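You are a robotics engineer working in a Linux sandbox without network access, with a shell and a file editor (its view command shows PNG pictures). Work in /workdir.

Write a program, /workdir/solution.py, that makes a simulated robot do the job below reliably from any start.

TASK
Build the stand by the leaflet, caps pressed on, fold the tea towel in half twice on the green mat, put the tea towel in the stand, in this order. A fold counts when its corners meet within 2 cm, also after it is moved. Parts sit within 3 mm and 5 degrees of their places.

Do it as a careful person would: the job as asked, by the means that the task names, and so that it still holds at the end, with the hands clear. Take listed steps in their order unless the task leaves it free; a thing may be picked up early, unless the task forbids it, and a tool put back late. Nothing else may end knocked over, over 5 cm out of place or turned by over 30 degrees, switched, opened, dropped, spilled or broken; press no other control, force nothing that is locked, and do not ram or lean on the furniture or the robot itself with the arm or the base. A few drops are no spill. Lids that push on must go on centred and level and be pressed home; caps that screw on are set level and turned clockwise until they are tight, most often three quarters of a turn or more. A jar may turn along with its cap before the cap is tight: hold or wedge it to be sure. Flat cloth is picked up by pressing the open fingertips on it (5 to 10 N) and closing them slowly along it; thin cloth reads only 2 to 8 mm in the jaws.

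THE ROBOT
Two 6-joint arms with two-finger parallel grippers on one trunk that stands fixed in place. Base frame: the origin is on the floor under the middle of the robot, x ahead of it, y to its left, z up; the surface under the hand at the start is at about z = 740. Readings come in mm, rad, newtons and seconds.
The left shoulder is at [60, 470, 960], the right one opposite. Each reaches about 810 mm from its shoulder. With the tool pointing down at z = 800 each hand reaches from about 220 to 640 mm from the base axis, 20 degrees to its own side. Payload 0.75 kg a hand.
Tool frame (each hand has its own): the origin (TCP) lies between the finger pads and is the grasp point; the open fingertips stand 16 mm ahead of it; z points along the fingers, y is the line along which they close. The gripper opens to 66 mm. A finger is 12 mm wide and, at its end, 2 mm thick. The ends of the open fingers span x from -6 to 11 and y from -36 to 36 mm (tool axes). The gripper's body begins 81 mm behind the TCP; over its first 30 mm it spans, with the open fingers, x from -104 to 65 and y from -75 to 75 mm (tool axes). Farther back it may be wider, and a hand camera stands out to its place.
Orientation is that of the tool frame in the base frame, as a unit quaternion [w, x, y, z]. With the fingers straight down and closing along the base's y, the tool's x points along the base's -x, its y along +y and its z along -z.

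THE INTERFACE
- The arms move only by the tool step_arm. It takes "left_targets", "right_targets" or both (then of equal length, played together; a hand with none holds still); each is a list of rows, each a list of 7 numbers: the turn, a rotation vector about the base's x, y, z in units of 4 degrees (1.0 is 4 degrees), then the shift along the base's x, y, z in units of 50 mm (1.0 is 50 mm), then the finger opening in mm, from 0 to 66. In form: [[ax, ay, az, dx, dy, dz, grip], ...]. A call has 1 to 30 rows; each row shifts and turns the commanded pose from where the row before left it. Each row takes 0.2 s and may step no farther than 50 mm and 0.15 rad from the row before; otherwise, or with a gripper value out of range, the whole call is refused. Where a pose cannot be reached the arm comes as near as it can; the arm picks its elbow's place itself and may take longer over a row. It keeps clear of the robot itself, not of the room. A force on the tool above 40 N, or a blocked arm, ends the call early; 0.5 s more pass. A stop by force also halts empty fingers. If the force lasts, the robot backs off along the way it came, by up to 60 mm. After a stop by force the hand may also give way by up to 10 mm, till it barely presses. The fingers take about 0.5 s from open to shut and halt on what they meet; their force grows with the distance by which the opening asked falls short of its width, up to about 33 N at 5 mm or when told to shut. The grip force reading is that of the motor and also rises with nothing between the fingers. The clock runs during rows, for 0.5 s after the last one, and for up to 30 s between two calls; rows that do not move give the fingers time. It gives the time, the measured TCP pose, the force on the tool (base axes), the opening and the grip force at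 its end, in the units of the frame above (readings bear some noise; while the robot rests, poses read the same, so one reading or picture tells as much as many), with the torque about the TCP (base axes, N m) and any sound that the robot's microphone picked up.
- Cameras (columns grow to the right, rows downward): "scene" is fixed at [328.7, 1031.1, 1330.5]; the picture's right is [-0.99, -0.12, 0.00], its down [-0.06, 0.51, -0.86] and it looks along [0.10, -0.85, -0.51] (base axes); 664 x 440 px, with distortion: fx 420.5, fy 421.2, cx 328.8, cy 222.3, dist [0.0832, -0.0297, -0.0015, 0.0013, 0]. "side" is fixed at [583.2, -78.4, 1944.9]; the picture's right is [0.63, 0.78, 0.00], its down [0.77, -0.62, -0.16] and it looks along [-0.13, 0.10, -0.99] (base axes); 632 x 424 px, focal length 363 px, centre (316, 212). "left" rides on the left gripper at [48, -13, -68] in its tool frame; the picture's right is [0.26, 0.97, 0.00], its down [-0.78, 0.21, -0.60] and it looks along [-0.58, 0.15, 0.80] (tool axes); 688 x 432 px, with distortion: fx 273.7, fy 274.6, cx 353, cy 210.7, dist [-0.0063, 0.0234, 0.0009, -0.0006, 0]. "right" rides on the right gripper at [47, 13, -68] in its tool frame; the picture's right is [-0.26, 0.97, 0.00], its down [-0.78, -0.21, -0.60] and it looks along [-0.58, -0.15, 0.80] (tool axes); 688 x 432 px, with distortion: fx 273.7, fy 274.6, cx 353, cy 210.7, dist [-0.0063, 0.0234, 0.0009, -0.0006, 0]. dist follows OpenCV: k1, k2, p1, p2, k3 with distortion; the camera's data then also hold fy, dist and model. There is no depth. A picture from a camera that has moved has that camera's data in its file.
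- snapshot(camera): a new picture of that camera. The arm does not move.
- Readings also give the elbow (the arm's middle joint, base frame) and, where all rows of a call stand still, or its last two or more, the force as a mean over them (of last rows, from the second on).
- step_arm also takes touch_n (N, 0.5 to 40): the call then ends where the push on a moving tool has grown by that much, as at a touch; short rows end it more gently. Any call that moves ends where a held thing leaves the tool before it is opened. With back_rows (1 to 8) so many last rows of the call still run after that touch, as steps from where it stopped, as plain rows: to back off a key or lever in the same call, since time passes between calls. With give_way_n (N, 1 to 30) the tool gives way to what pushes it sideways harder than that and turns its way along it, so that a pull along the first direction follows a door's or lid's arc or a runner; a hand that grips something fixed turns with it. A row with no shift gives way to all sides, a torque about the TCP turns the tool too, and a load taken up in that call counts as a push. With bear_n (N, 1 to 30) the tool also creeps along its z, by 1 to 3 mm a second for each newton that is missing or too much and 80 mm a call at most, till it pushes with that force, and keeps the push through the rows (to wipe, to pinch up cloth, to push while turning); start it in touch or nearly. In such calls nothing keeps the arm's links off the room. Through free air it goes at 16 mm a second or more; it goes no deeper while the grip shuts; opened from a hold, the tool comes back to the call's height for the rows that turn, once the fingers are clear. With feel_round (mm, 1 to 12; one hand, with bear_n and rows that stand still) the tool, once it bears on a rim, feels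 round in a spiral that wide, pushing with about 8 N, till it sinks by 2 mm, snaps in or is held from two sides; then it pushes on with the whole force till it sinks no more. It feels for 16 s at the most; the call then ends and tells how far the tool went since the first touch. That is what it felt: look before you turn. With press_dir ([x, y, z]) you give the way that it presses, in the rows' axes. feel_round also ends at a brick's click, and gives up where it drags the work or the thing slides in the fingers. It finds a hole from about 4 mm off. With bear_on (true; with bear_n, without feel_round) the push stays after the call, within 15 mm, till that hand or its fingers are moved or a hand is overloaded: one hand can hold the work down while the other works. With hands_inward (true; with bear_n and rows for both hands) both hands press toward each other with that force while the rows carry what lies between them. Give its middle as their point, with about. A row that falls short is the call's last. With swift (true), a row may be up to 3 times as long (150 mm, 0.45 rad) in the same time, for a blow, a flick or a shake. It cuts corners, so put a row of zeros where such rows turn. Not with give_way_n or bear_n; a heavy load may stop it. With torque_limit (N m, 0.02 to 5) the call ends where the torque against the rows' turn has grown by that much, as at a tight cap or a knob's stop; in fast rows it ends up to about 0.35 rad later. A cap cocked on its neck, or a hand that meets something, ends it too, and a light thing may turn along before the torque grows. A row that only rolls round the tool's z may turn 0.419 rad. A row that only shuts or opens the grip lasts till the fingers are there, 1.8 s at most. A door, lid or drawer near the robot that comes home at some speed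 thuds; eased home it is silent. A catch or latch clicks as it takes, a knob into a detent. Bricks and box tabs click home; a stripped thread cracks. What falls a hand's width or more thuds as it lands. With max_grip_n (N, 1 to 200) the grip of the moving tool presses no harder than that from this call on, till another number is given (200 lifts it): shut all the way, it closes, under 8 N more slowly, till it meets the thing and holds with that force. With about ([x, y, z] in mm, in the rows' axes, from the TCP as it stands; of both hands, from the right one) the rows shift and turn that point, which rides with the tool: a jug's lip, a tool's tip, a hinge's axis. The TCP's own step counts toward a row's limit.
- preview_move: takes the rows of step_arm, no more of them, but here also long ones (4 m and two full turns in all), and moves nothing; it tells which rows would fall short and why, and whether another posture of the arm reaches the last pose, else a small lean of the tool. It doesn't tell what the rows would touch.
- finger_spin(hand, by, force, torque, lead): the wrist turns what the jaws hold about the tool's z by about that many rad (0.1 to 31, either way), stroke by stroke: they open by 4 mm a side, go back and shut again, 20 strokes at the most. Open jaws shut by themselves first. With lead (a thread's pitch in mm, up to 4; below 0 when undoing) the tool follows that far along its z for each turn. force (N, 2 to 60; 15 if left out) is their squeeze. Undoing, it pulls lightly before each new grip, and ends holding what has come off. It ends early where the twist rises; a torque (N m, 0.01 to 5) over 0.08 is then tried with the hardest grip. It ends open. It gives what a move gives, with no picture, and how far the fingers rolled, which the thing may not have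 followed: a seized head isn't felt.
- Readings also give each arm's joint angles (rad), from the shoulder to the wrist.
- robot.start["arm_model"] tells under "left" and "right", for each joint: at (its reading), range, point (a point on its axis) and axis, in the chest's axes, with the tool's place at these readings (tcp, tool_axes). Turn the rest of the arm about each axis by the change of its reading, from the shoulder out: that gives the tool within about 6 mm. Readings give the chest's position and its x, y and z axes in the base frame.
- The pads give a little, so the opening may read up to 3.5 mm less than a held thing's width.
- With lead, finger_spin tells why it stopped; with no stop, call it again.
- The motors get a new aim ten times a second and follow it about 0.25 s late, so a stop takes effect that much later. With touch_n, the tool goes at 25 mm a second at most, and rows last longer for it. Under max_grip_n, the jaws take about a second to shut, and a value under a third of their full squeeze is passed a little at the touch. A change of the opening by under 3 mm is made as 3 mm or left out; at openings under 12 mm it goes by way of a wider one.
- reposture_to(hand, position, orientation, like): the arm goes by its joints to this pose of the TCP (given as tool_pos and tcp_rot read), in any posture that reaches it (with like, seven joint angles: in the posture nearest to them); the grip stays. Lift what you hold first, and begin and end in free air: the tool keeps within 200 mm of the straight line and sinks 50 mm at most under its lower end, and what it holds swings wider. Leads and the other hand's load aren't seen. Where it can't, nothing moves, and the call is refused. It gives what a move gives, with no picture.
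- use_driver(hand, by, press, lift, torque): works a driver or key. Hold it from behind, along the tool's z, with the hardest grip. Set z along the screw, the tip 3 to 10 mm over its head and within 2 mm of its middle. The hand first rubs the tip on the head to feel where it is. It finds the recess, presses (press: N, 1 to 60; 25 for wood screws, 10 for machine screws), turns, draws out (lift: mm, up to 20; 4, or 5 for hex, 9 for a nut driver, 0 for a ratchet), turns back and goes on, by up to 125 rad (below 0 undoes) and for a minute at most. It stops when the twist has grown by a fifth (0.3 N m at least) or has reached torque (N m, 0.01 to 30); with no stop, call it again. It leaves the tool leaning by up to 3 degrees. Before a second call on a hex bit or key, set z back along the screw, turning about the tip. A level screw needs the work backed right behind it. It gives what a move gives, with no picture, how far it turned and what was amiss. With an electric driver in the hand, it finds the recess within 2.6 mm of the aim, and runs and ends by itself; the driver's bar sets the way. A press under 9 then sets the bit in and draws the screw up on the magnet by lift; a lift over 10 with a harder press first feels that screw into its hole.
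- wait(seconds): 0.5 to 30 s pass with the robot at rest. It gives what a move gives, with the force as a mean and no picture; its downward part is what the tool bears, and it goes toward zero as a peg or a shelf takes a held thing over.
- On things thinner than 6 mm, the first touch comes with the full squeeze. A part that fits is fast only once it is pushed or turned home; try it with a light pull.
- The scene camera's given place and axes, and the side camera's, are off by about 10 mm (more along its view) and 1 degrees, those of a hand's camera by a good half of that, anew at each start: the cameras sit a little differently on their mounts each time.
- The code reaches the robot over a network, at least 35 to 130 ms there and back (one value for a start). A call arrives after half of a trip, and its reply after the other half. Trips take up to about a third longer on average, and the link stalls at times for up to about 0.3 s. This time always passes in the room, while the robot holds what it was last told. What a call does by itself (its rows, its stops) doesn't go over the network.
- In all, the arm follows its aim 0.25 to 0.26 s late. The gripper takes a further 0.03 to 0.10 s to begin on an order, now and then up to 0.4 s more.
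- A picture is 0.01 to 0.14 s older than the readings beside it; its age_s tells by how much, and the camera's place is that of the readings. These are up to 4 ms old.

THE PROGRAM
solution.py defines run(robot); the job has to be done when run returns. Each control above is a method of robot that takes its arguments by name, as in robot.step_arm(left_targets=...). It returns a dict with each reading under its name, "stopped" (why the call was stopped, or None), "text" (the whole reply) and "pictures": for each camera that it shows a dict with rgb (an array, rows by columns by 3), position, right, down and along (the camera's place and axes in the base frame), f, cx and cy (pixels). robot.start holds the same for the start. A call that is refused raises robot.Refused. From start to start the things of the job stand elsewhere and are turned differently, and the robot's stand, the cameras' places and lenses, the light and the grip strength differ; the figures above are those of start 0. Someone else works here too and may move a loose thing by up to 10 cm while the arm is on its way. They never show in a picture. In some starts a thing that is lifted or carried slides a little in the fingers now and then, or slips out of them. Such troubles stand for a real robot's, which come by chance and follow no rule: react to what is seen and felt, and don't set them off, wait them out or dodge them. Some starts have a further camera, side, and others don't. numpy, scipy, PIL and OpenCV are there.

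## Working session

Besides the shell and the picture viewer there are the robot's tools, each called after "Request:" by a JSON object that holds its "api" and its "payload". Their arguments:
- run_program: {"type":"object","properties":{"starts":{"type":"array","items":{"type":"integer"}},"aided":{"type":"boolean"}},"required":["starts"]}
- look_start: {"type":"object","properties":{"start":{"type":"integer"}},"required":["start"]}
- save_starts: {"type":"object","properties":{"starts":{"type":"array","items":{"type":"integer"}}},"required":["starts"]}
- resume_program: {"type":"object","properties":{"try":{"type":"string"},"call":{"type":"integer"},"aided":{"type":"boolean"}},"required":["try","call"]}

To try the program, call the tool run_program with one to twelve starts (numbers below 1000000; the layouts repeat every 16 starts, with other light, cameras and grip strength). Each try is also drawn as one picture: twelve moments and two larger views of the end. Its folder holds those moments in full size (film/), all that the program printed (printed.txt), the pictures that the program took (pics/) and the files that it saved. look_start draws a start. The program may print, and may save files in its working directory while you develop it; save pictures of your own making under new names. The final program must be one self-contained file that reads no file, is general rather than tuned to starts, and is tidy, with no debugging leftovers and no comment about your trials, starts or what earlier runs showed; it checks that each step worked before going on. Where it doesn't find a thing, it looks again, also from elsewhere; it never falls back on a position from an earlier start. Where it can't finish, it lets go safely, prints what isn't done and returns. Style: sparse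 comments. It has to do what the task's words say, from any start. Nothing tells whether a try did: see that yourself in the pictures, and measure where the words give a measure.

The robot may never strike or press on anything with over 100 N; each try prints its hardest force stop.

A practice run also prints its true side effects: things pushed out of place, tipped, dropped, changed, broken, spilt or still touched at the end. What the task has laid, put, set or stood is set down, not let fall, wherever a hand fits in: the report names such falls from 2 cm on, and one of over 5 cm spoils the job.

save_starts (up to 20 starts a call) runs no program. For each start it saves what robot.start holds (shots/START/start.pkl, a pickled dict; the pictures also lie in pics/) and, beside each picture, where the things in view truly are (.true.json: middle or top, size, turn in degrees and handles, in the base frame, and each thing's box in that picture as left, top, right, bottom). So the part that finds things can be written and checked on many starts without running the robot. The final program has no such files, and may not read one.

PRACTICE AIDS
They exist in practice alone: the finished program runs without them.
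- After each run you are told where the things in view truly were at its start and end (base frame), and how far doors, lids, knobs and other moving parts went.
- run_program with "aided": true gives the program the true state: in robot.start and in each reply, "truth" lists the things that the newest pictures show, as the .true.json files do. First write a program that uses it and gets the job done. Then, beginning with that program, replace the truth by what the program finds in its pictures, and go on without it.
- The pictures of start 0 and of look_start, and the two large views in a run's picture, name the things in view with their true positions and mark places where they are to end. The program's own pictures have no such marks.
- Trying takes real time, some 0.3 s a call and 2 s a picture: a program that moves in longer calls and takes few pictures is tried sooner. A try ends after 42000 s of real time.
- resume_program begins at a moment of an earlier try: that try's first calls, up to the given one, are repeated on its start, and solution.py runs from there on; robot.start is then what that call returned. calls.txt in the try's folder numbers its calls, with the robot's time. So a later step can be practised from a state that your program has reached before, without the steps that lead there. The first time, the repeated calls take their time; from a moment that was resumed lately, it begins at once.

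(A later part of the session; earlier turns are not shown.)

```bash
cd /workdir && cat src/a_geom.py src/b_arm.py
```

```text
"""Builds the tea towel stand, folds the towel twice and lays it in the stand.

Lengths are in mm. Poses are 4 x 4 matrices in the base frame.
"""
import copy
import functools
import itertools

import cv2
import numpy as np
from scipy.optimize import least_squares
from scipy.spatial.transform import Rotation

import pickle, time, traceback  #dev
LOG = open('log.txt', 'w') if __name__ != 'sol' else None  #dev
KEPT = []  #dev
def say(*a):  #dev
    with np.printoptions(precision=2, suppress=True, linewidth=250):  #dev
        print(*[round(x, 2) if isinstance(x, float) else x for x in a], file=LOG, flush=True)  #dev
def keep(*a):  #dev
    if LOG:  #dev
        with open('log.pkl', 'ab') as f:  #dev
            pickle.dump(a, f)  #dev

TABLE = 740.0
UP = np.array([0.0, 0.0, 1.0])
rad, deg, norm = np.radians, np.degrees, np.linalg.norm


class Trouble(Exception):
    """A step that did not work."""


# ---------------------------------------------------------------- geometry

def rx(a):
    c, s = np.cos(a), np.sin(a)
    return np.array([[1, 0, 0], [0, c, -s], [0, s, c]])


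def ry(a):
    c, s = np.cos(a), np.sin(a)
    return np.array([[c, 0, s], [0, 1, 0], [-s, 0, c]])


def rz(a):
    c, s = np.cos(a), np.sin(a)
    return np.array([[c, -s, 0], [s, c, 0], [0, 0, 1]])


def spin(vector):
    return cv2.Rodrigues(np.asarray(vector, float))[0]


def turn_of(matrix):
    return Rotation.from_matrix(matrix[:3, :3]).as_rotvec()


def frame(position=(0, 0, 0), axes=np.eye(3)):
    pose = np.eye(4)
    pose[:3, :3], pose[:3, 3] = axes, position
    return pose


def inverse(pose):
    return frame(-pose[:3, :3].T @ pose[:3, 3], pose[:3, :3].T)


def apply(pose, points):
    return np.asarray(points, float) @ pose[:3, :3].T + pose[:3, 3]


def shifted(pose, by):
    return frame(pose[:3, 3] + by, pose[:3, :3])


def raised(pose, by):
    return shifted(pose, by * UP)


def blend(a, b, share):
    axes = spin(share * turn_of(b @ inverse(a))) @ a[:3, :3]
    return frame(a[:3, 3] + share * (b[:3, 3] - a[:3, 3]), axes)


def unit(vector):
    return vector / max(norm(vector), 1e-9)


def wrap(angle, period=2 * np.pi):
    return (angle + period / 2) % period - period / 2


def bearing(vector):
    return np.arctan2(vector[1], vector[0])


def toward(angle):
    return np.array([np.cos(angle), np.sin(angle), 0.0])


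def at_height(point, z):
    return np.array([point[0], point[1], z])


def tool_pose(position, heading, pitch=0.0, roll=0.0):
    """Fingers down; the hand camera looks along heading, and pitch leans the fingers that way."""
    return frame(position, rz(heading) @ rx(roll) @ ry(np.pi - pitch))


def heading_of(pose):
    return bearing(pose[:3, 1]) - np.pi / 2


# ---------------------------------------------------------------- arms

UPPER_ARM, FOREARM, HAND = np.array([59.6, 0.0, 300.0]), 300.0, 199.8
TIP = 16.0
OPEN = 66.0
SIDEWAYS = [0, 3, 5]
JOINT_LOW = np.array([-2.0, -1.6, 0.45, -2.6, 0.15, -2.9])
JOINT_HIGH = np.array([2.0, 1.17, 2.95, 2.6, 2.1, 2.9])
FRICTION, LOAD_FRICTION = rad([0.33, 0.1, 0.38, 0.15, 0.1, 0.2]), rad([0, 0.08, 0, 0, 0, 0])
SAG = rad([0.0, 0.13, 0.085, 0.0, 0.0, 0.0])
GIVE = rad([0.25, 0.25, 0.25, 0.8, 0.6, 0.8])


class Arm:
    """Kinematics, calibration and friction state of one arm."""

    def __init__(self, name, start):
        self.name = name
        self.side = 1 if name == 'left' else -1
        self.shoulder = np.array(start['arm_model'][name]['point'][1]) + start['chest position']
        self.errors = np.zeros(16)
        self.tint = np.ones(3, np.float32)
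        self.grip = OPEN
        self.update(start)
        self.aim = self.read.copy()
        self.slack = np.zeros(6)
        self.goal = self.pose
        self.mount = inverse(self.fk(self.read)) @ camera_pose(start['pictures'][name])

    def update(self, reply):
        w, x, y, z = reply[self.name + '_tcp_rot']
        axes = Rotation.from_quat([x, y, z, w]).as_matrix()
        self.read = self.ik(frame(reply[self.name + '_tool_pos'], axes))
        self.opening = reply[self.name + '_grip_width']
        self.force = np.array(reply[self.name + '_contact_force'])

    def fk(self, q):
        upper = rz(q[0]) @ ry(q[1])
        fore = upper @ ry(q[2])
        axes = fore @ rz(q[3]) @ ry(q[4]) @ rz(q[5])
        return frame(self.shoulder + upper @ UPPER_ARM + FOREARM * fore[:, 2] + HAND * axes[:, 2], axes)

    def ik(self, pose):
        wrist = pose[:3, 3] - HAND * pose[:3, 2] - self.shoulder
        upper, crook = norm(UPPER_ARM), np.arctan2(UPPER_ARM[0], UPPER_ARM[2])
        bend = np.arccos(np.clip((wrist @ wrist - upper ** 2 - FOREARM ** 2) / (2 * upper * FOREARM), -1, 1))
        waist = bearing(wrist)
        lift = (np.arctan2(norm(wrist[:2]), wrist[2]) - crook
                - np.arctan2(FOREARM * np.sin(bend), upper + FOREARM * np.cos(bend)))
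        rest = (rz(waist) @ ry(lift + bend + crook)).T @ pose[:3, :3]
        return np.array([waist, lift, bend + crook, bearing(rest[:, 2]),
                         np.arccos(np.clip(rest[2, 2], -1, 1)), np.arctan2(rest[2, 1], -rest[2, 0])])

    def margin(self, pose):
        """How far the nearest joint is from its limit at this pose; below zero it is out of reach."""
        q = self.ik(pose)
        return min((q - JOINT_LOW).min(), (JOINT_HIGH - q).min())

    @staticmethod
    def load(q):
        """Rough gravity torque on each joint, N m."""
        fore = ry(q[1] + q[2])
        hand = fore @ rz(q[3]) @ ry(q[4])
        lever = np.cross(hand[:, 2], -0.7 * UP)
        elbow = lever[1] + 4.1 * fore[0, 2]
        shoulder = elbow + 0.024 * (ry(q[1]) @ UPPER_ARM)[0]
        return np.array([0.0, shoulder, elbow, lever @ fore[:, 2], lever @ hand[:, 1], 0.0])

    def offsets(self, q, errors=None):
        errors = self.errors if errors is None else errors
        flex = np.r_[0, errors[12:16], 0] * (self.load(q) - [0, 8, 4, 0, 0, 0])
        return rad(errors[:6] + flex)

    def true_camera(self, q, errors=None):
        errors = self.errors if errors is None else errors
        mount = frame(self.mount[:3, 3] + errors[6:9], spin(rad(errors[9:12])) @ self.mount[:3, :3])
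        return self.fk(q + self.offsets(q, errors)) @ mount

    @property
    def pose(self):
        return self.fk(self.read + self.offsets(self.read))

    def reading_for(self, pose):
        q = self.ik(pose)
        return q - self.offsets(q)

    def lag(self, q, slack):
        """How far the joints rest from their aim after moving in the directions slack (-1 to 1)."""
        load = self.load(q)
        return SAG * load - slack * (FRICTION + LOAD_FRICTION * np.abs(load))

    def pushing(self, q, force):
        """The aim with which the arm stands at q and pushes straight down with that force."""
        torque = np.array([(self.fk(q) - self.fk(q + 1e-3 * joint))[2, 3] for joint in np.eye(6)]) * force
        return q + GIVE * torque - self.lag(q, np.clip(torque, -1, 1))

    def natural_heading(self, point):
        return bearing(point - self.shoulder)


def camera_pose(picture):
    axes = np.array([picture['right'], picture['down'], picture['along']], float).T
    return frame(picture['position'], Rotation.from_matrix(axes).as_matrix())


class Rig:
    """Moves the arms to true poses and takes pictures."""

    def __init__(self, robot):
        self.robot = robot
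        self.left, self.right = Arm('left', robot.start), Arm('right', robot.start)
        self.arms = (self.left, self.right)
        self.clock = 0.0  #dev
        self.calls = 0  #dev
        self.truth = robot.start.get('truth')  #dev

    def note(self, reply):
        for arm in self.arms:
            arm.update(reply)
        self.clock = reply['clock']  #dev
        self.calls += 1  #dev
        self.reply = reply  #dev
        return reply

    def resync(self, arm, pose=None):
        """Gives the arm an absolute aim, after a call that left the aim unknown."""
        if pose is not None:
            arm.goal = pose
        q = arm.reading_for(arm.goal)
        arm.slack = np.clip((q - arm.read) / rad(0.3), -1, 1)
        arm.aim = q - arm.lag(q, arm.slack)
        aim = arm.fk(arm.aim)
        x, y, z, w = Rotation.from_matrix(aim[:3, :3]).as_quat()
        self.note(self.robot.reposture_to(hand=arm.name, position=aim[:3, 3].tolist(), orientation=[w, x, y, z]))

    def send(self, aims, grips=None, **options):
        """Plays joint aims, {arm: [q, ...]}, ramping to any new grips; returns why it was stopped, if it was."""
        count = len(next(iter(aims.values())))
        widths = {arm: np.linspace(arm.grip, (grips or {}).get(arm, arm.grip), count + 1)[1:] for arm in aims}
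        for first in range(0, count, 30):
            rows, part = {}, slice(first, first + 30)
            for arm, path in aims.items():
                poses = [arm.fk(q) for q in [arm.aim] + path[part]]
                rows[arm.name + '_targets'] = [
                    [*(deg(turn_of(b @ inverse(a))) / 4).tolist(), *((b - a)[:3, 3] / 50).tolist(), float(width)]
                    for a, b, width in zip(poses, poses[1:], widths[arm][part])]
                arm.aim, arm.grip = path[part][-1], widths[arm][part][-1]
            reply = self.note(self.robot.step_arm(**rows, **options))
            keep('step', self.calls, [(a.name, a.aim.copy(), a.read.copy(), a.force, np.array(reply[a.name + '_moment']), reply.get(a.name + '_mean force'), a.slack.copy()) for a in aims])  #dev
            if reply['stopped'] or 'out of reach' in reply['text']:
                say('   STOP', reply['stopped'], [l for l in reply['text'].split('\n') if 'reach' in l])  #dev
                for arm in aims:
                    arm.aim, arm.goal = arm.read.copy(), arm.pose
                return reply['stopped'] or 'out of reach'
        return None

    def follow(self, paths, speed=180.0, pressing=False, **options):
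        """Moves along {arm: [pose, ...]} together, easing in and out."""
        paths = {arm: [arm.goal] + path for arm, path in paths.items()}
        spans = np.max([[max(norm((b - a)[:3, 3]), 270 * norm(turn_of(b @ inverse(a))), 1e-3)
                         for a, b in zip(path, path[1:])] for path in paths.values()], axis=0)
        marks = np.r_[0, np.cumsum(spans)]
        top = min(speed, 180.0) * 0.2
        steps = []
        while sum(steps) < marks[-1]:
            steps.insert(0, min(top, 6.0 * 2 ** min(len(steps), 4)))
        if len(steps) > 3:
            steps = [steps[0] / 2] + steps
        places = np.interp(np.cumsum(steps) / sum(steps) * marks[-1], marks, np.arange(len(marks)))
        aims, slacks = {}, {}
        for arm, path in paths.items():
            aims[arm] = []
            last, slack = arm.reading_for(path[0]), arm.slack
            for place in places:
                k = min(int(place), len(spans) - 1)
                pose = blend(path[k], path[k + 1], place - k)
                q = arm.reading_for(pose)
                if arm.margin(pose) < min(-0.06, arm.margin(path[0]) - 0.01) or abs(q[5] - last[5]) > 1:
                    raise Trouble(f'the {arm.name} arm cannot reach {pose[:3, 3].round()}')
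                slack = np.clip(slack + (q - last) / rad(0.1), -1, 1)
                if pressing:
                    slack[1] = max(slack[1], 0.3)
                last = q
                aims[arm].append(q - arm.lag(q, slack))
            slacks[arm] = slack
        aims = self.within_limits(aims)
        for arm, path in paths.items():
            arm.goal, arm.slack = path[-1], slacks[arm]
        return self.send(aims, **options)

    @staticmethod
    def within_limits(aims):
        """Splits the rows that would step too far."""
        out = {arm: [] for arm in aims}
        for row in zip(*aims.values()):
            lasts = [out[arm][-1] if out[arm] else arm.aim for arm in aims]
            pairs = [(arm.fk(a), arm.fk(b)) for arm, a, b in zip(aims, lasts, row)]
            parts = int(max(max(norm((b - a)[:3, 3]) / 47, norm(turn_of(b @ inverse(a))) / 0.143) for a, b in pairs)) + 1
            for arm, a, b in zip(aims, lasts, row):
                out[arm] += [a + (b - a) * (k + 1) / parts for k in range(parts)]
        return out

    def move(self, arm, *poses, speed=180.0):
        """A free move; a wide turn of the wrist goes the way that its joint allows."""
        path = [arm.goal]
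        for pose in poses:
            start, roll = path[-1], (arm.ik(path[-1])[5], arm.ik(pose)[5])
            if abs(roll[1] - roll[0]) > 1.5:
                for share in (0.25, 0.5, 0.75):
                    fingers = unit(start[:3, 2] + share * (pose[:3, 2] - start[:3, 2]))
                    axes = spin(np.cross(start[:3, 2], fingers)) @ start[:3, :3]
                    q = arm.ik(frame(blend(start, pose, share)[:3, 3], axes))
                    path.append(arm.fk(np.r_[q[:5], roll[0] + share * (roll[1] - roll[0])]))
            path.append(pose)
        self.move_together({arm: path[1:]}, speed)

    def move_together(self, paths, speed=180.0, **options):
        stopped = self.follow(paths, speed, **options)
        if stopped:
            for arm in paths:
                self.resync(arm, arm.pose)
            raise Trouble(f'a move was stopped: {stopped}')

    def settle(self, *arms, within=1.0, tries=5):
        """Works off what friction left of the way to the goal."""
        for _ in range(tries):
            aims = {}
            for arm in arms:
                miss = arm.goal @ inverse(arm.pose)
                if max(norm((arm.goal - arm.pose)[:3, 3]), 130 * norm(turn_of(miss))) < within:
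                    continue
                q = arm.reading_for(arm.goal)
                due = np.abs(q - arm.read) > within * rad([0.055, 0.055, 0.08, 0.15, 0.15, 0.2])
                way = np.sign(q - arm.read)
                onward = due & (way * arm.slack > 0.99)
                arm.slack = np.where(due, way, arm.slack)
                aim = np.where(onward, arm.aim + q - arm.read, np.where(due, q - arm.lag(q, 0.85 * arm.slack), arm.aim))
                aims[arm] = [(arm.aim + aim) / 2, aim]
            if not aims or self.send(aims):
                break
            say('      settle', *[np.r_[(a.goal - a.pose)[:3, 3], deg(turn_of(a.goal @ inverse(a.pose)))] for a in aims])  #dev

    def home_in(self, arm, pose, within=0.35, tries=14):
        """Comes down onto pose again and again, each time with only the joints that are still off."""
        want = arm.reading_for(pose)
        out, radius = toward(want[0]), norm((pose[:3, 3] - arm.shoulder)[:2])
        away = rad([0.6, -1.2, -1.3, 0.8, 2.5, 1.0])
        lag, back = arm.lag(want, -np.sign(away)), arm.lag(want, np.sign(away))
        moving, count, still = np.ones(6, bool), np.zeros(6), arm.aim
        for attempt in range(tries):
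            rows = [want + away - back] * 2 + [want + share * away - lag for share in (0.5, 0.15, 0)]
            if self.send({arm: [np.where(moving, row, still) for row in rows]}):
                raise Trouble('the hand was stopped above the stand')
            count += moving
            lag += moving * (arm.read - arm.aim - lag) / np.minimum(count, 3)
            still = arm.aim.copy()
            still[SIDEWAYS] = (arm.read - (lag + back) / 2)[SIDEWAYS]
            miss, turn = apply(pose, TIP * UP) - apply(arm.pose, TIP * UP), turn_of(pose @ inverse(arm.pose))[2]
            allowed = within * (1 + 0.08 * attempt)
            swing = miss @ np.cross(UP, out)
            moving[0] = abs(swing) > allowed
            moving[[1, 2, 4]] = abs(miss @ out) > 1.3 * allowed or abs(miss[2]) > 2
            want[0] = arm.read[0] + moving[0] * swing / radius
            twist = turn - (want[0] - arm.read[0])
            moving[3], moving[5] = False, 130 * abs(twist) > allowed
            want[5] = arm.read[5] - twist
            say('      home', np.array([miss @ out, swing, miss[2], deg(turn)]), moving.astype(int))  #dev
            if not moving.any():
                break
        arm.goal, arm.slack = arm.pose, -np.sign(away)
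        arm.slack[SIDEWAYS] = 0
        return still - arm.read

    def jaws(self, arm, opening, rows=1, **options):
        arm.grip = opening
        self.send({arm: [arm.aim] * rows}, **options)
        return arm.opening

    def shoot(self, arm, tag=''):
        reply = self.robot.snapshot(camera=arm.name)
        picture = reply['pictures'][arm.name]
        self.truth = reply.get('truth')  #dev
        shot = Shot(picture, arm)
        say('   shot', self.calls + 1, arm.name, tag, 't', self.clock, arm.pose[:3, 3])  #dev
        self.calls += 1  #dev
        keep('shot', self.calls, tag, arm.name, picture, arm.errors.copy(), arm.mount, arm.opening, self.truth)  #dev
        return shot
```

```bash
cd /workdir && cat src/c_shot.py src/d_fit.py
```

```text
# ---------------------------------------------------------------- pictures

UNSEEN, DARK, RED, TEAL, GREEN, WOOD, PALE = range(7)
CREAM = np.array([1.04, 1.0, 0.89])
FINGER = (np.array([[8.5, 0, 16.5], [8.5, 2.5, 16.5], [-6.5, 0, 16], [-34, 8, -46], [-30, 10, -80],
                    [20, 24, -36], [16, 11, -21], [10, 60, -70]]),
          np.array([[17, 18, -29], [17, 45, -33], [14, 75, -44], [20, 10, -62], [10, 60, -70]]))


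class Shot:
    """A picture of a hand camera, with the camera's calibrated pose."""

    def __init__(self, picture, arm):
        self.arm, self.opening = arm, arm.opening
        self.rgb = np.ascontiguousarray(picture['rgb'])
        self.lens = np.array([[picture['f'], 0, picture['cx']], [0, picture.get('fy', picture['f']), picture['cy']], [0, 0, 1]])
        self.dist = np.array(picture.get('dist', np.zeros(5)), float)
        self.read = arm.ik(camera_pose(picture) @ inverse(arm.mount))
        self.locate()
        self.smooth = cv2.GaussianBlur(self.rgb.astype(np.float32), (0, 0), 0.6)
        self.clear = self.beside_fingers()

    def locate(self):
        self.camera = self.arm.true_camera(self.read)
        self.tool = self.arm.fk(self.read + self.arm.offsets(self.read))

    def beside_fingers(self):
        mask = np.ones(self.rgb.shape[:2], np.uint8)
        for hull, side in itertools.product(FINGER, (-1, 1)):
            local = apply(inverse(self.camera) @ self.tool, (hull + [0, self.opening / 2, 0]) * [1, side, 1])
            pixels = local[:, :2] / np.maximum(local[:, 2:], 2) * np.diag(self.lens)[:2] + self.lens[:2, 2]
            cv2.fillConvexPoly(mask, cv2.convexHull(pixels.round().astype(np.int32)), 0)
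        return cv2.erode(mask, np.ones((5, 5)), borderValue=0)

    def cover(self, solids, pose):
        """The pixels that convex solids, each given by points on it, cover at pose."""
        mask = np.zeros_like(self.clear)
        for points in solids:
            points = apply(pose, points)
            ahead = points[(points - self.camera[:3, 3]) @ self.camera[:3, 2] > 10]
            if len(ahead):
                cv2.fillConvexPoly(mask, cv2.convexHull((8 * self.project(ahead)).round().astype(np.int32)), 1, shift=3)
        return mask

    def without(self, solids, pose):
        """The same picture with the pixels of those solids left out."""
        other = copy.copy(self)
        other.clear = self.clear & (1 - cv2.dilate(self.cover(solids, pose), np.ones((15, 15))))
        other.__dict__.pop('colours', None)
        return other

    def colours(self):
        """The colour class of each pixel."""
        red, green, blue = np.moveaxis(self.smooth * self.arm.tint + 1, -1, 0)
        bright = green > 0.5 * np.percentile(green[self.clear > 0], 95)
        warm = np.log(red / blue)
        classes = np.select(
            [(red > 1.7 * green) & (red > 45), (red < 0.68 * green) & (blue > 0.87 * green) & (green > 30),
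             (red < 0.72 * green) & (green > 30), (warm > 0.24) & (red > green) & (red > 60), bright & (red > 0.92 * green)],
            [RED, TEAL, GREEN, WOOD, PALE], DARK)
        return classes.astype(np.uint8) * self.clear

    def colour_at(self, points):
        return lookup(self.colours, self.project(points), cv2.INTER_NEAREST)

    def project(self, points):
        """Pixels of points in the base frame; far outside the picture for points beside or behind it."""
        local = (np.asarray(points, float) - self.camera[:3, 3]) @ self.camera[:3, :3]
        depth = np.maximum(local[..., 2], 1e-3)
        x, y = np.clip(local[..., 0] / depth, -3, 3), np.clip(local[..., 1] / depth, -3, 3)
        k1, k2, p1, p2, k3 = self.dist
        r2 = np.minimum(x * x + y * y, 3.0)
        radial = 1 + r2 * (k1 + r2 * (k2 + r2 * k3))
        u = x * radial + 2 * p1 * x * y + p2 * (r2 + 2 * x * x)
        v = y * radial + p1 * (r2 + 2 * y * y) + 2 * p2 * x * y
        pixels = np.stack([u * self.lens[0, 0] + self.lens[0, 2], v * self.lens[1, 1] + self.lens[1, 2]], -1)
        return np.where(local[..., 2:] > 1, pixels, -1e4)

    def rays(self, pixels):
        flat = cv2.undistortPoints(np.asarray(pixels, float).reshape(-1, 1, 2), self.lens, self.dist)[:, 0]
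        return np.c_[flat, np.ones(len(flat))] @ self.camera[:3, :3].T

    def on_plane(self, pixels, z):
        rays = self.rays(pixels)
        return self.camera[:3, 3] + rays * ((z - self.camera[2, 3]) / np.minimum(rays[:, 2:], -1e-3))


def lookup(image, pixels, smooth=cv2.INTER_LINEAR):
    """Values of an image at pixels of any shape; zero outside it."""
    grid = np.asarray(pixels, np.float32)
    flat = grid if grid.ndim == 3 else grid.reshape(-1, 1, 2)
    return cv2.remap(image, flat, None, smooth).reshape(grid.shape[:-1] + image.shape[2:])


class Chart:
    """A level grid of points, for seeing pictures as from straight above."""

    def __init__(self, low, high, cell):
        self.low, self.cell = np.array(low[:2], float), cell
        self.x, self.y = np.meshgrid(np.arange(low[0], high[0], cell), np.arange(low[1], high[1], cell))

    def pixels(self, shot, z):
        return shot.project(np.stack([self.x, self.y, np.full_like(self.x, z)], -1))

    def colours(self, shots, z):
        """Colour classes at height z, each from the picture that sees the spot best."""
        classes, best = np.zeros(self.x.shape, np.uint8), np.full(self.x.shape, np.inf)
        for shot in shots:
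            x, y, height = shot.camera[:3, 3] - z * UP
            seen = lookup(shot.colours, self.pixels(shot, z), cv2.INTER_NEAREST)
            cost = np.where(seen > 0, ((self.x - x) ** 2 + (self.y - y) ** 2 + height ** 2) / height, np.inf)
            classes, best = np.where(cost < best, seen, classes), np.minimum(cost, best)
        return classes

    def place(self, cells):
        return self.low + self.cell * np.asarray(cells, float)

    def cells(self, points):
        return (np.asarray(points, float)[..., :2] - self.low) / self.cell


# ---------------------------------------------------------------- self-calibration

CLOTH = TABLE + 1.0
ERROR_SPREAD = np.array([2, 1, 1, 4, 3, 3, 5, 5, 5, 0.5, 0.5, 0.5, 0.03, 0.05, 0.3, 0.3])


def calibration_poses(arm, centre):
    """Views of centre that differ in every joint."""
    poses = []
    for heading, pitch, roll, distance, slant in (
            (0, 0, 0, 250, 18), (-55, 10, 20, 230, 25), (-100, -5, 0, 250, 10), (-20, 30, -25, 190, 10),
            (0, -18, 10, 170, 35), (55, 10, -15, 220, 20), (100, 0, 22, 240, 20), (20, 30, 25, 290, 10),
            (0, 15, 0, 330, 40)):
        axes = tool_pose(centre, arm.natural_heading(centre) + arm.side * rad(heading), rad(pitch), arm.side * rad(roll))
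        sight = axes[:3, :3] @ ry(-rad(slant)) @ UP
        pose = shifted(axes, -distance * sight - axes[:3, :3] @ arm.mount[:3, 3])
        pose[2, 3] = max(pose[2, 3], TABLE + 115)
        for _ in range(40):
            if arm.margin(pose) > 0.15:
                poses.append(pose)
                break
            pose = shifted(pose, -10 * toward(arm.natural_heading(pose[:3, 3])))
    return poses


def shared_points(shots, centre):
    """Rays of the spots on the cloth's level that two pictures share: (picture, picture, ray, ray)."""
    chart = Chart(centre[:2] - [230, 290], centre[:2] + [230, 290], 0.8)
    sift, found = cv2.SIFT_create(900, contrastThreshold=0.02), []
    for shot in shots:
        pixels = chart.pixels(shot, CLOTH)
        grey = cv2.cvtColor(shot.rgb, cv2.COLOR_RGB2GRAY)
        bright = cv2.erode((cv2.blur(grey, (5, 5)) > 0.3 * np.percentile(grey, 90)).astype(np.uint8), np.ones((9, 9)))
        mask = cv2.erode(lookup(bright, pixels, cv2.INTER_NEAREST), np.ones((9, 9)))
        keys, marks = sift.detectAndCompute(lookup(grey, pixels, cv2.INTER_CUBIC), mask)
        spots = chart.place(np.reshape([key.pt for key in keys], (-1, 2)))
        local = apply(inverse(shot.camera), np.c_[spots, np.full(len(spots), CLOTH)])
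        found.append((spots, marks, local / local[:, 2:]))
    pairs, chance = [], np.random.default_rng(0)
    for i, j in itertools.combinations(range(len(shots)), 2):
        if min(len(found[i][0]), len(found[j][0])) < 15:
            continue
        near = cv2.BFMatcher().knnMatch(found[i][1], found[j][1], k=2)
        near = np.array([(m.queryIdx, m.trainIdx) for m, n in near if m.distance < 0.75 * n.distance])
        if len(near) < 15:
            continue
        _, good = cv2.findHomography(found[i][0][near[:, 0]], found[j][0][near[:, 1]], cv2.RANSAC, 1.5)
        if good is not None and good.sum() >= 15:
            pairs += [(i, j, found[i][2][a], found[j][2][b]) for a, b in chance.permutation(near[good[:, 0] > 0])[:40]]
    return pairs


def balance(arm, shots, centre):
    """Takes the towel's cream as the measure of the camera's colour cast."""
    chart = Chart(centre[:2] - 100, centre[:2] + 100, 4.0)
    spots = np.concatenate([lookup(shot.smooth * shot.clear[..., None], chart.pixels(shot, CLOTH)).reshape(-1, 3)
                            for shot in shots if shot.arm is arm])
    spots = spots[(spots[:, 1] > 100) & (spots.max(1) < 245) & (spots[:, 0] > 0.85 * spots[:, 1])]
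    if len(spots) > 500:
        arm.tint = (CREAM / np.median(spots / spots[:, 1:2], axis=0)).astype(np.float32)


def calibrate(arms, shots, centre):
    """Fits joint offsets and camera mounts so that all pictures agree; returns the misfit in pixels."""
    pairs = shared_points(shots, centre)
    if len(pairs) < 400:
        return np.inf
    first, second, out, back = (np.array(column) for column in zip(*pairs))

    def misfit(x):
        errors = dict(zip(arms, x.reshape(len(arms), -1)))
        cameras = np.array([shot.arm.true_camera(shot.read, errors[shot.arm]) for shot in shots])
        rays = np.einsum('nij,nj->ni', cameras[first, :3, :3], out)
        spots = cameras[first, :3, 3] + rays * (CLOTH - cameras[first, 2, 3:]) / rays[:, 2:]
        seen = np.einsum('nji,nj->ni', cameras[second, :3, :3], spots - cameras[second, :3, 3])
        return (shots[0].lens[0, 0] * (seen[:, :2] / seen[:, 2:] - back[:, :2])).ravel()

    x, spread = np.zeros(16 * len(arms)), np.tile(ERROR_SPREAD, len(arms))
    for scale in (20.0, 3.0, 1.0, 0.7):
        weight = 0.15 / np.hypot(1, misfit(x) / scale)
        x = least_squares(lambda x: np.r_[weight * misfit(x), x / spread], x, max_nfev=8).x
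    for arm, errors in zip(arms, x.reshape(len(arms), -1)):
        arm.errors = errors
        arm.goal = arm.pose
        say('cal', arm.name, errors)  #dev
    for shot in shots:
        shot.locate()
    for arm in arms:
        balance(arm, shots, centre)
    say('cal pairs', len(pairs), 'misfit', float(np.median(np.abs(misfit(x)))), np.bincount(np.r_[first, second]))  #dev
    return np.median(np.abs(misfit(x)))


# ---------------------------------------------------------------- fitting shapes to edges

class Shape:
    """Blocks (low, high), upright rods (x, y, foot, top, radius) and level rings (x, y, z, radius).

    Screens are blocks that only hide.
    """

    def __init__(self, blocks=(), rods=(), rings=(), screens=()):
        self.blocks, self.screens = np.reshape(blocks, (-1, 2, 3)), np.reshape(screens, (-1, 2, 3))
        self.rods, self.rings = rods, rings
        self.corners = [list(itertools.product(np.linspace(low[0], high[0], 15), *zip(low[1:], high[1:])))
                        for low, high in self.blocks]

    def edges(self, eye):
        """Points on the edges that eye sees, with their directions and the points of close parallel edges."""
        found = []

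        def add(points, ways, owner=None, beside=None):
            others = [block for k, block in enumerate(self.blocks) if k != owner] + list(self.screens)
            free = ~hidden(points, eye, others)
            beside = points + 1e3 if beside is None else beside
            found.append(np.stack(np.broadcast_arrays(points, ways, beside), 1)[free])

        for k, (low, high) in enumerate(self.blocks):
            for along, side in itertools.product((0, 1), (0, 1)):
                across, steps = 1 - along, np.arange(low[along] + 2.5, high[along] - 2, 4.0)
                top = np.tile([low, high][side], (len(steps), 1)).astype(float)
                top[:, along], top[:, 2] = steps, high[2]
                faces = (eye[across] - top[0, across]) * (2 * side - 1) > 0
                add(top, np.eye(3)[along], k, top - (high - low) * UP if faces else None)
        for x, y, foot, top, radius in self.rods:
            away = bearing(np.array([x, y]) - eye[:2])
            spread = np.arccos(min(radius / max(norm(eye[:2] - [x, y]), 1e-6), 1))
            if spread > 1:
                for side in (-1, 1):
                    heights = np.arange(foot + 3, top - 1, 2.5)[:, None]
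                    add([x, y, 0] + radius * toward(away + side * (np.pi - spread)) + heights * UP, UP)
            turns = away + (np.pi - spread) * np.linspace(-1, 1, 12)
            add(*ring(x, y, top - 1, radius, turns))
        for x, y, z, radius in self.rings:
            add(*ring(x, y, z, radius, np.linspace(0, 2 * np.pi, int(4 * radius), endpoint=False)), 0)
        return np.concatenate(found).transpose(1, 0, 2)


def ring(x, y, z, radius, turns):
    out = np.array([toward(turn) for turn in turns])
    return [x, y, z] + radius * out, np.cross(UP, out)


def hidden(points, eye, blocks, margin=0.8):
    out = np.zeros(len(points), bool)
    way = np.where(np.abs(eye - points) < 1e-6, 1e-6, eye - points)
    for low, high in blocks:
        first, second = (low - margin - points) / way, (high + margin - points) / way
        enters, leaves = np.minimum(first, second).max(1), np.maximum(first, second).min(1)
        out |= (enters < leaves) & (leaves > 0)
    return out


def nudge(pose, change):
    """The pose shifted (mm) and turned (degrees) about its own axes."""
    return pose @ frame(change[:3], spin(rad(change[3:])))


def edge_profiles(shape, pose, shot, reach):
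    """Contrast across each edge point in view, and how a change of the pose moves the point across."""
    points, ways, beside = shape.edges(apply(inverse(pose), shot.camera[:3, 3]))
    pixels = shot.project(apply(pose, points))
    ways = shot.project(apply(pose, points + 0.1 * ways)) - pixels
    ways /= np.maximum(norm(ways, axis=1, keepdims=True), 1e-9)
    across = ways[:, ::-1] * [-1, 1]
    gap = np.abs(((shot.project(apply(pose, beside)) - pixels) * across).sum(1))
    seen = (lookup(shot.clear, pixels, cv2.INTER_NEAREST) > 0) & ((gap > 2.5) | (gap < 0.4))
    if not seen.any():
        return np.zeros((0, 4 * reach + 1)), np.zeros((0, 6)), points[seen]
    points, pixels, ways, across = points[seen], pixels[seen], ways[seen], across[seen]
    steps = np.arange(-2 * reach - 1, 2 * reach + 2) / 2
    line = pixels[:, None] + steps[:, None] * across[:, None]
    colours = sum(lookup(shot.smooth, line + along * ways[:, None]) for along in (-0.8, 0.8)) / 2
    contrast = norm(colours[:, 2:] - colours[:, :-2], axis=2) / (colours.mean((1, 2))[:, None] + 40)
    contrast *= lookup(shot.clear, line[:, 1:-1], cv2.INTER_NEAREST)
    moves = [((shot.project(apply(nudge(pose, 0.01 * axis), points)) - pixels) * across).sum(1) / 0.01 for axis in np.eye(6)]
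    return contrast, np.transpose(moves), points


def edge_offsets(contrast, width):
    """Pixels to the best edge near each profile's middle, and its weight."""
    steps = (np.arange(contrast.shape[1]) - contrast.shape[1] // 2) / 2
    peak = np.pad((contrast[:, 1:-1] >= contrast[:, :-2]) & (contrast[:, 1:-1] > contrast[:, 2:]), ((0, 0), (1, 1)))
    merit = peak * np.sqrt(contrast) * np.exp(-0.5 * (steps / width) ** 2)
    rows, best = np.arange(len(contrast)), np.clip(merit.argmax(1), 1, len(steps) - 2)
    before, at, after = (contrast[rows, best + k] for k in (-1, 0, 1))
    offsets = steps[best] + 0.25 * (after - before) / np.maximum(2 * at - before - after, 1e-6) * peak[rows, best]
    return offsets, peak[rows, best] * at ** 2 / (at ** 2 + 0.06 ** 2)


def search(shape, pose, shots, spread, count=6000):
    """The pose within spread (mm and degrees, own axes) whose edges lie best on those of the pictures."""
    trials = np.random.default_rng(0).uniform(-1, 1, (count, 6)) * spread
    contrast, moves, _ = (np.concatenate(part) for part in zip(*(edge_profiles(shape, pose, shot, 24) for shot in shots)))
    if len(contrast) < 10:
        return pose
    merit = np.pad(cv2.GaussianBlur(contrast ** 2 / (contrast ** 2 + 0.08 ** 2), (9, 1), 0), ((0, 0), (1, 1)))
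    rows, best = np.arange(0, len(merit), len(merit) // 300 + 1), np.zeros(6)
    for share in (1.0, 0.3):
        changes = best + share * trials
        columns = np.clip((2 * changes @ moves[rows].T).round().astype(int) + merit.shape[1] // 2, 0, merit.shape[1] - 1)
        best = changes[merit[rows, columns].sum(1).argmax()]
    return nudge(pose, best)


def fit(shape, pose, shots, spread):
    """Refines a pose that is right to some pixels; returns it and the share of its edges that the pictures bear out."""
    total, support = np.zeros(6), 0.0
    for width in (2.0, 1.5, 1.0, 0.8):
        contrast, moves, _ = (np.concatenate(part) for part in zip(*(edge_profiles(shape, pose, shot, 4) for shot in shots)))
        if len(contrast) < 10:
            return pose, 0.0
        offsets, weights = edge_offsets(contrast, width)
        moves, change = moves * spread, np.zeros(6)
        for _ in range(4):
            trust = weights / (1 + (2 * (offsets - moves @ change) / width) ** 2)
            change = np.linalg.solve((moves.T * trust) @ moves + np.eye(6), (moves.T * trust) @ offsets - total)
        pose, total = nudge(pose, change * spread), total + change
        support = np.mean(weights * (np.abs(offsets - moves @ change) < 1))
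    return pose, support
```

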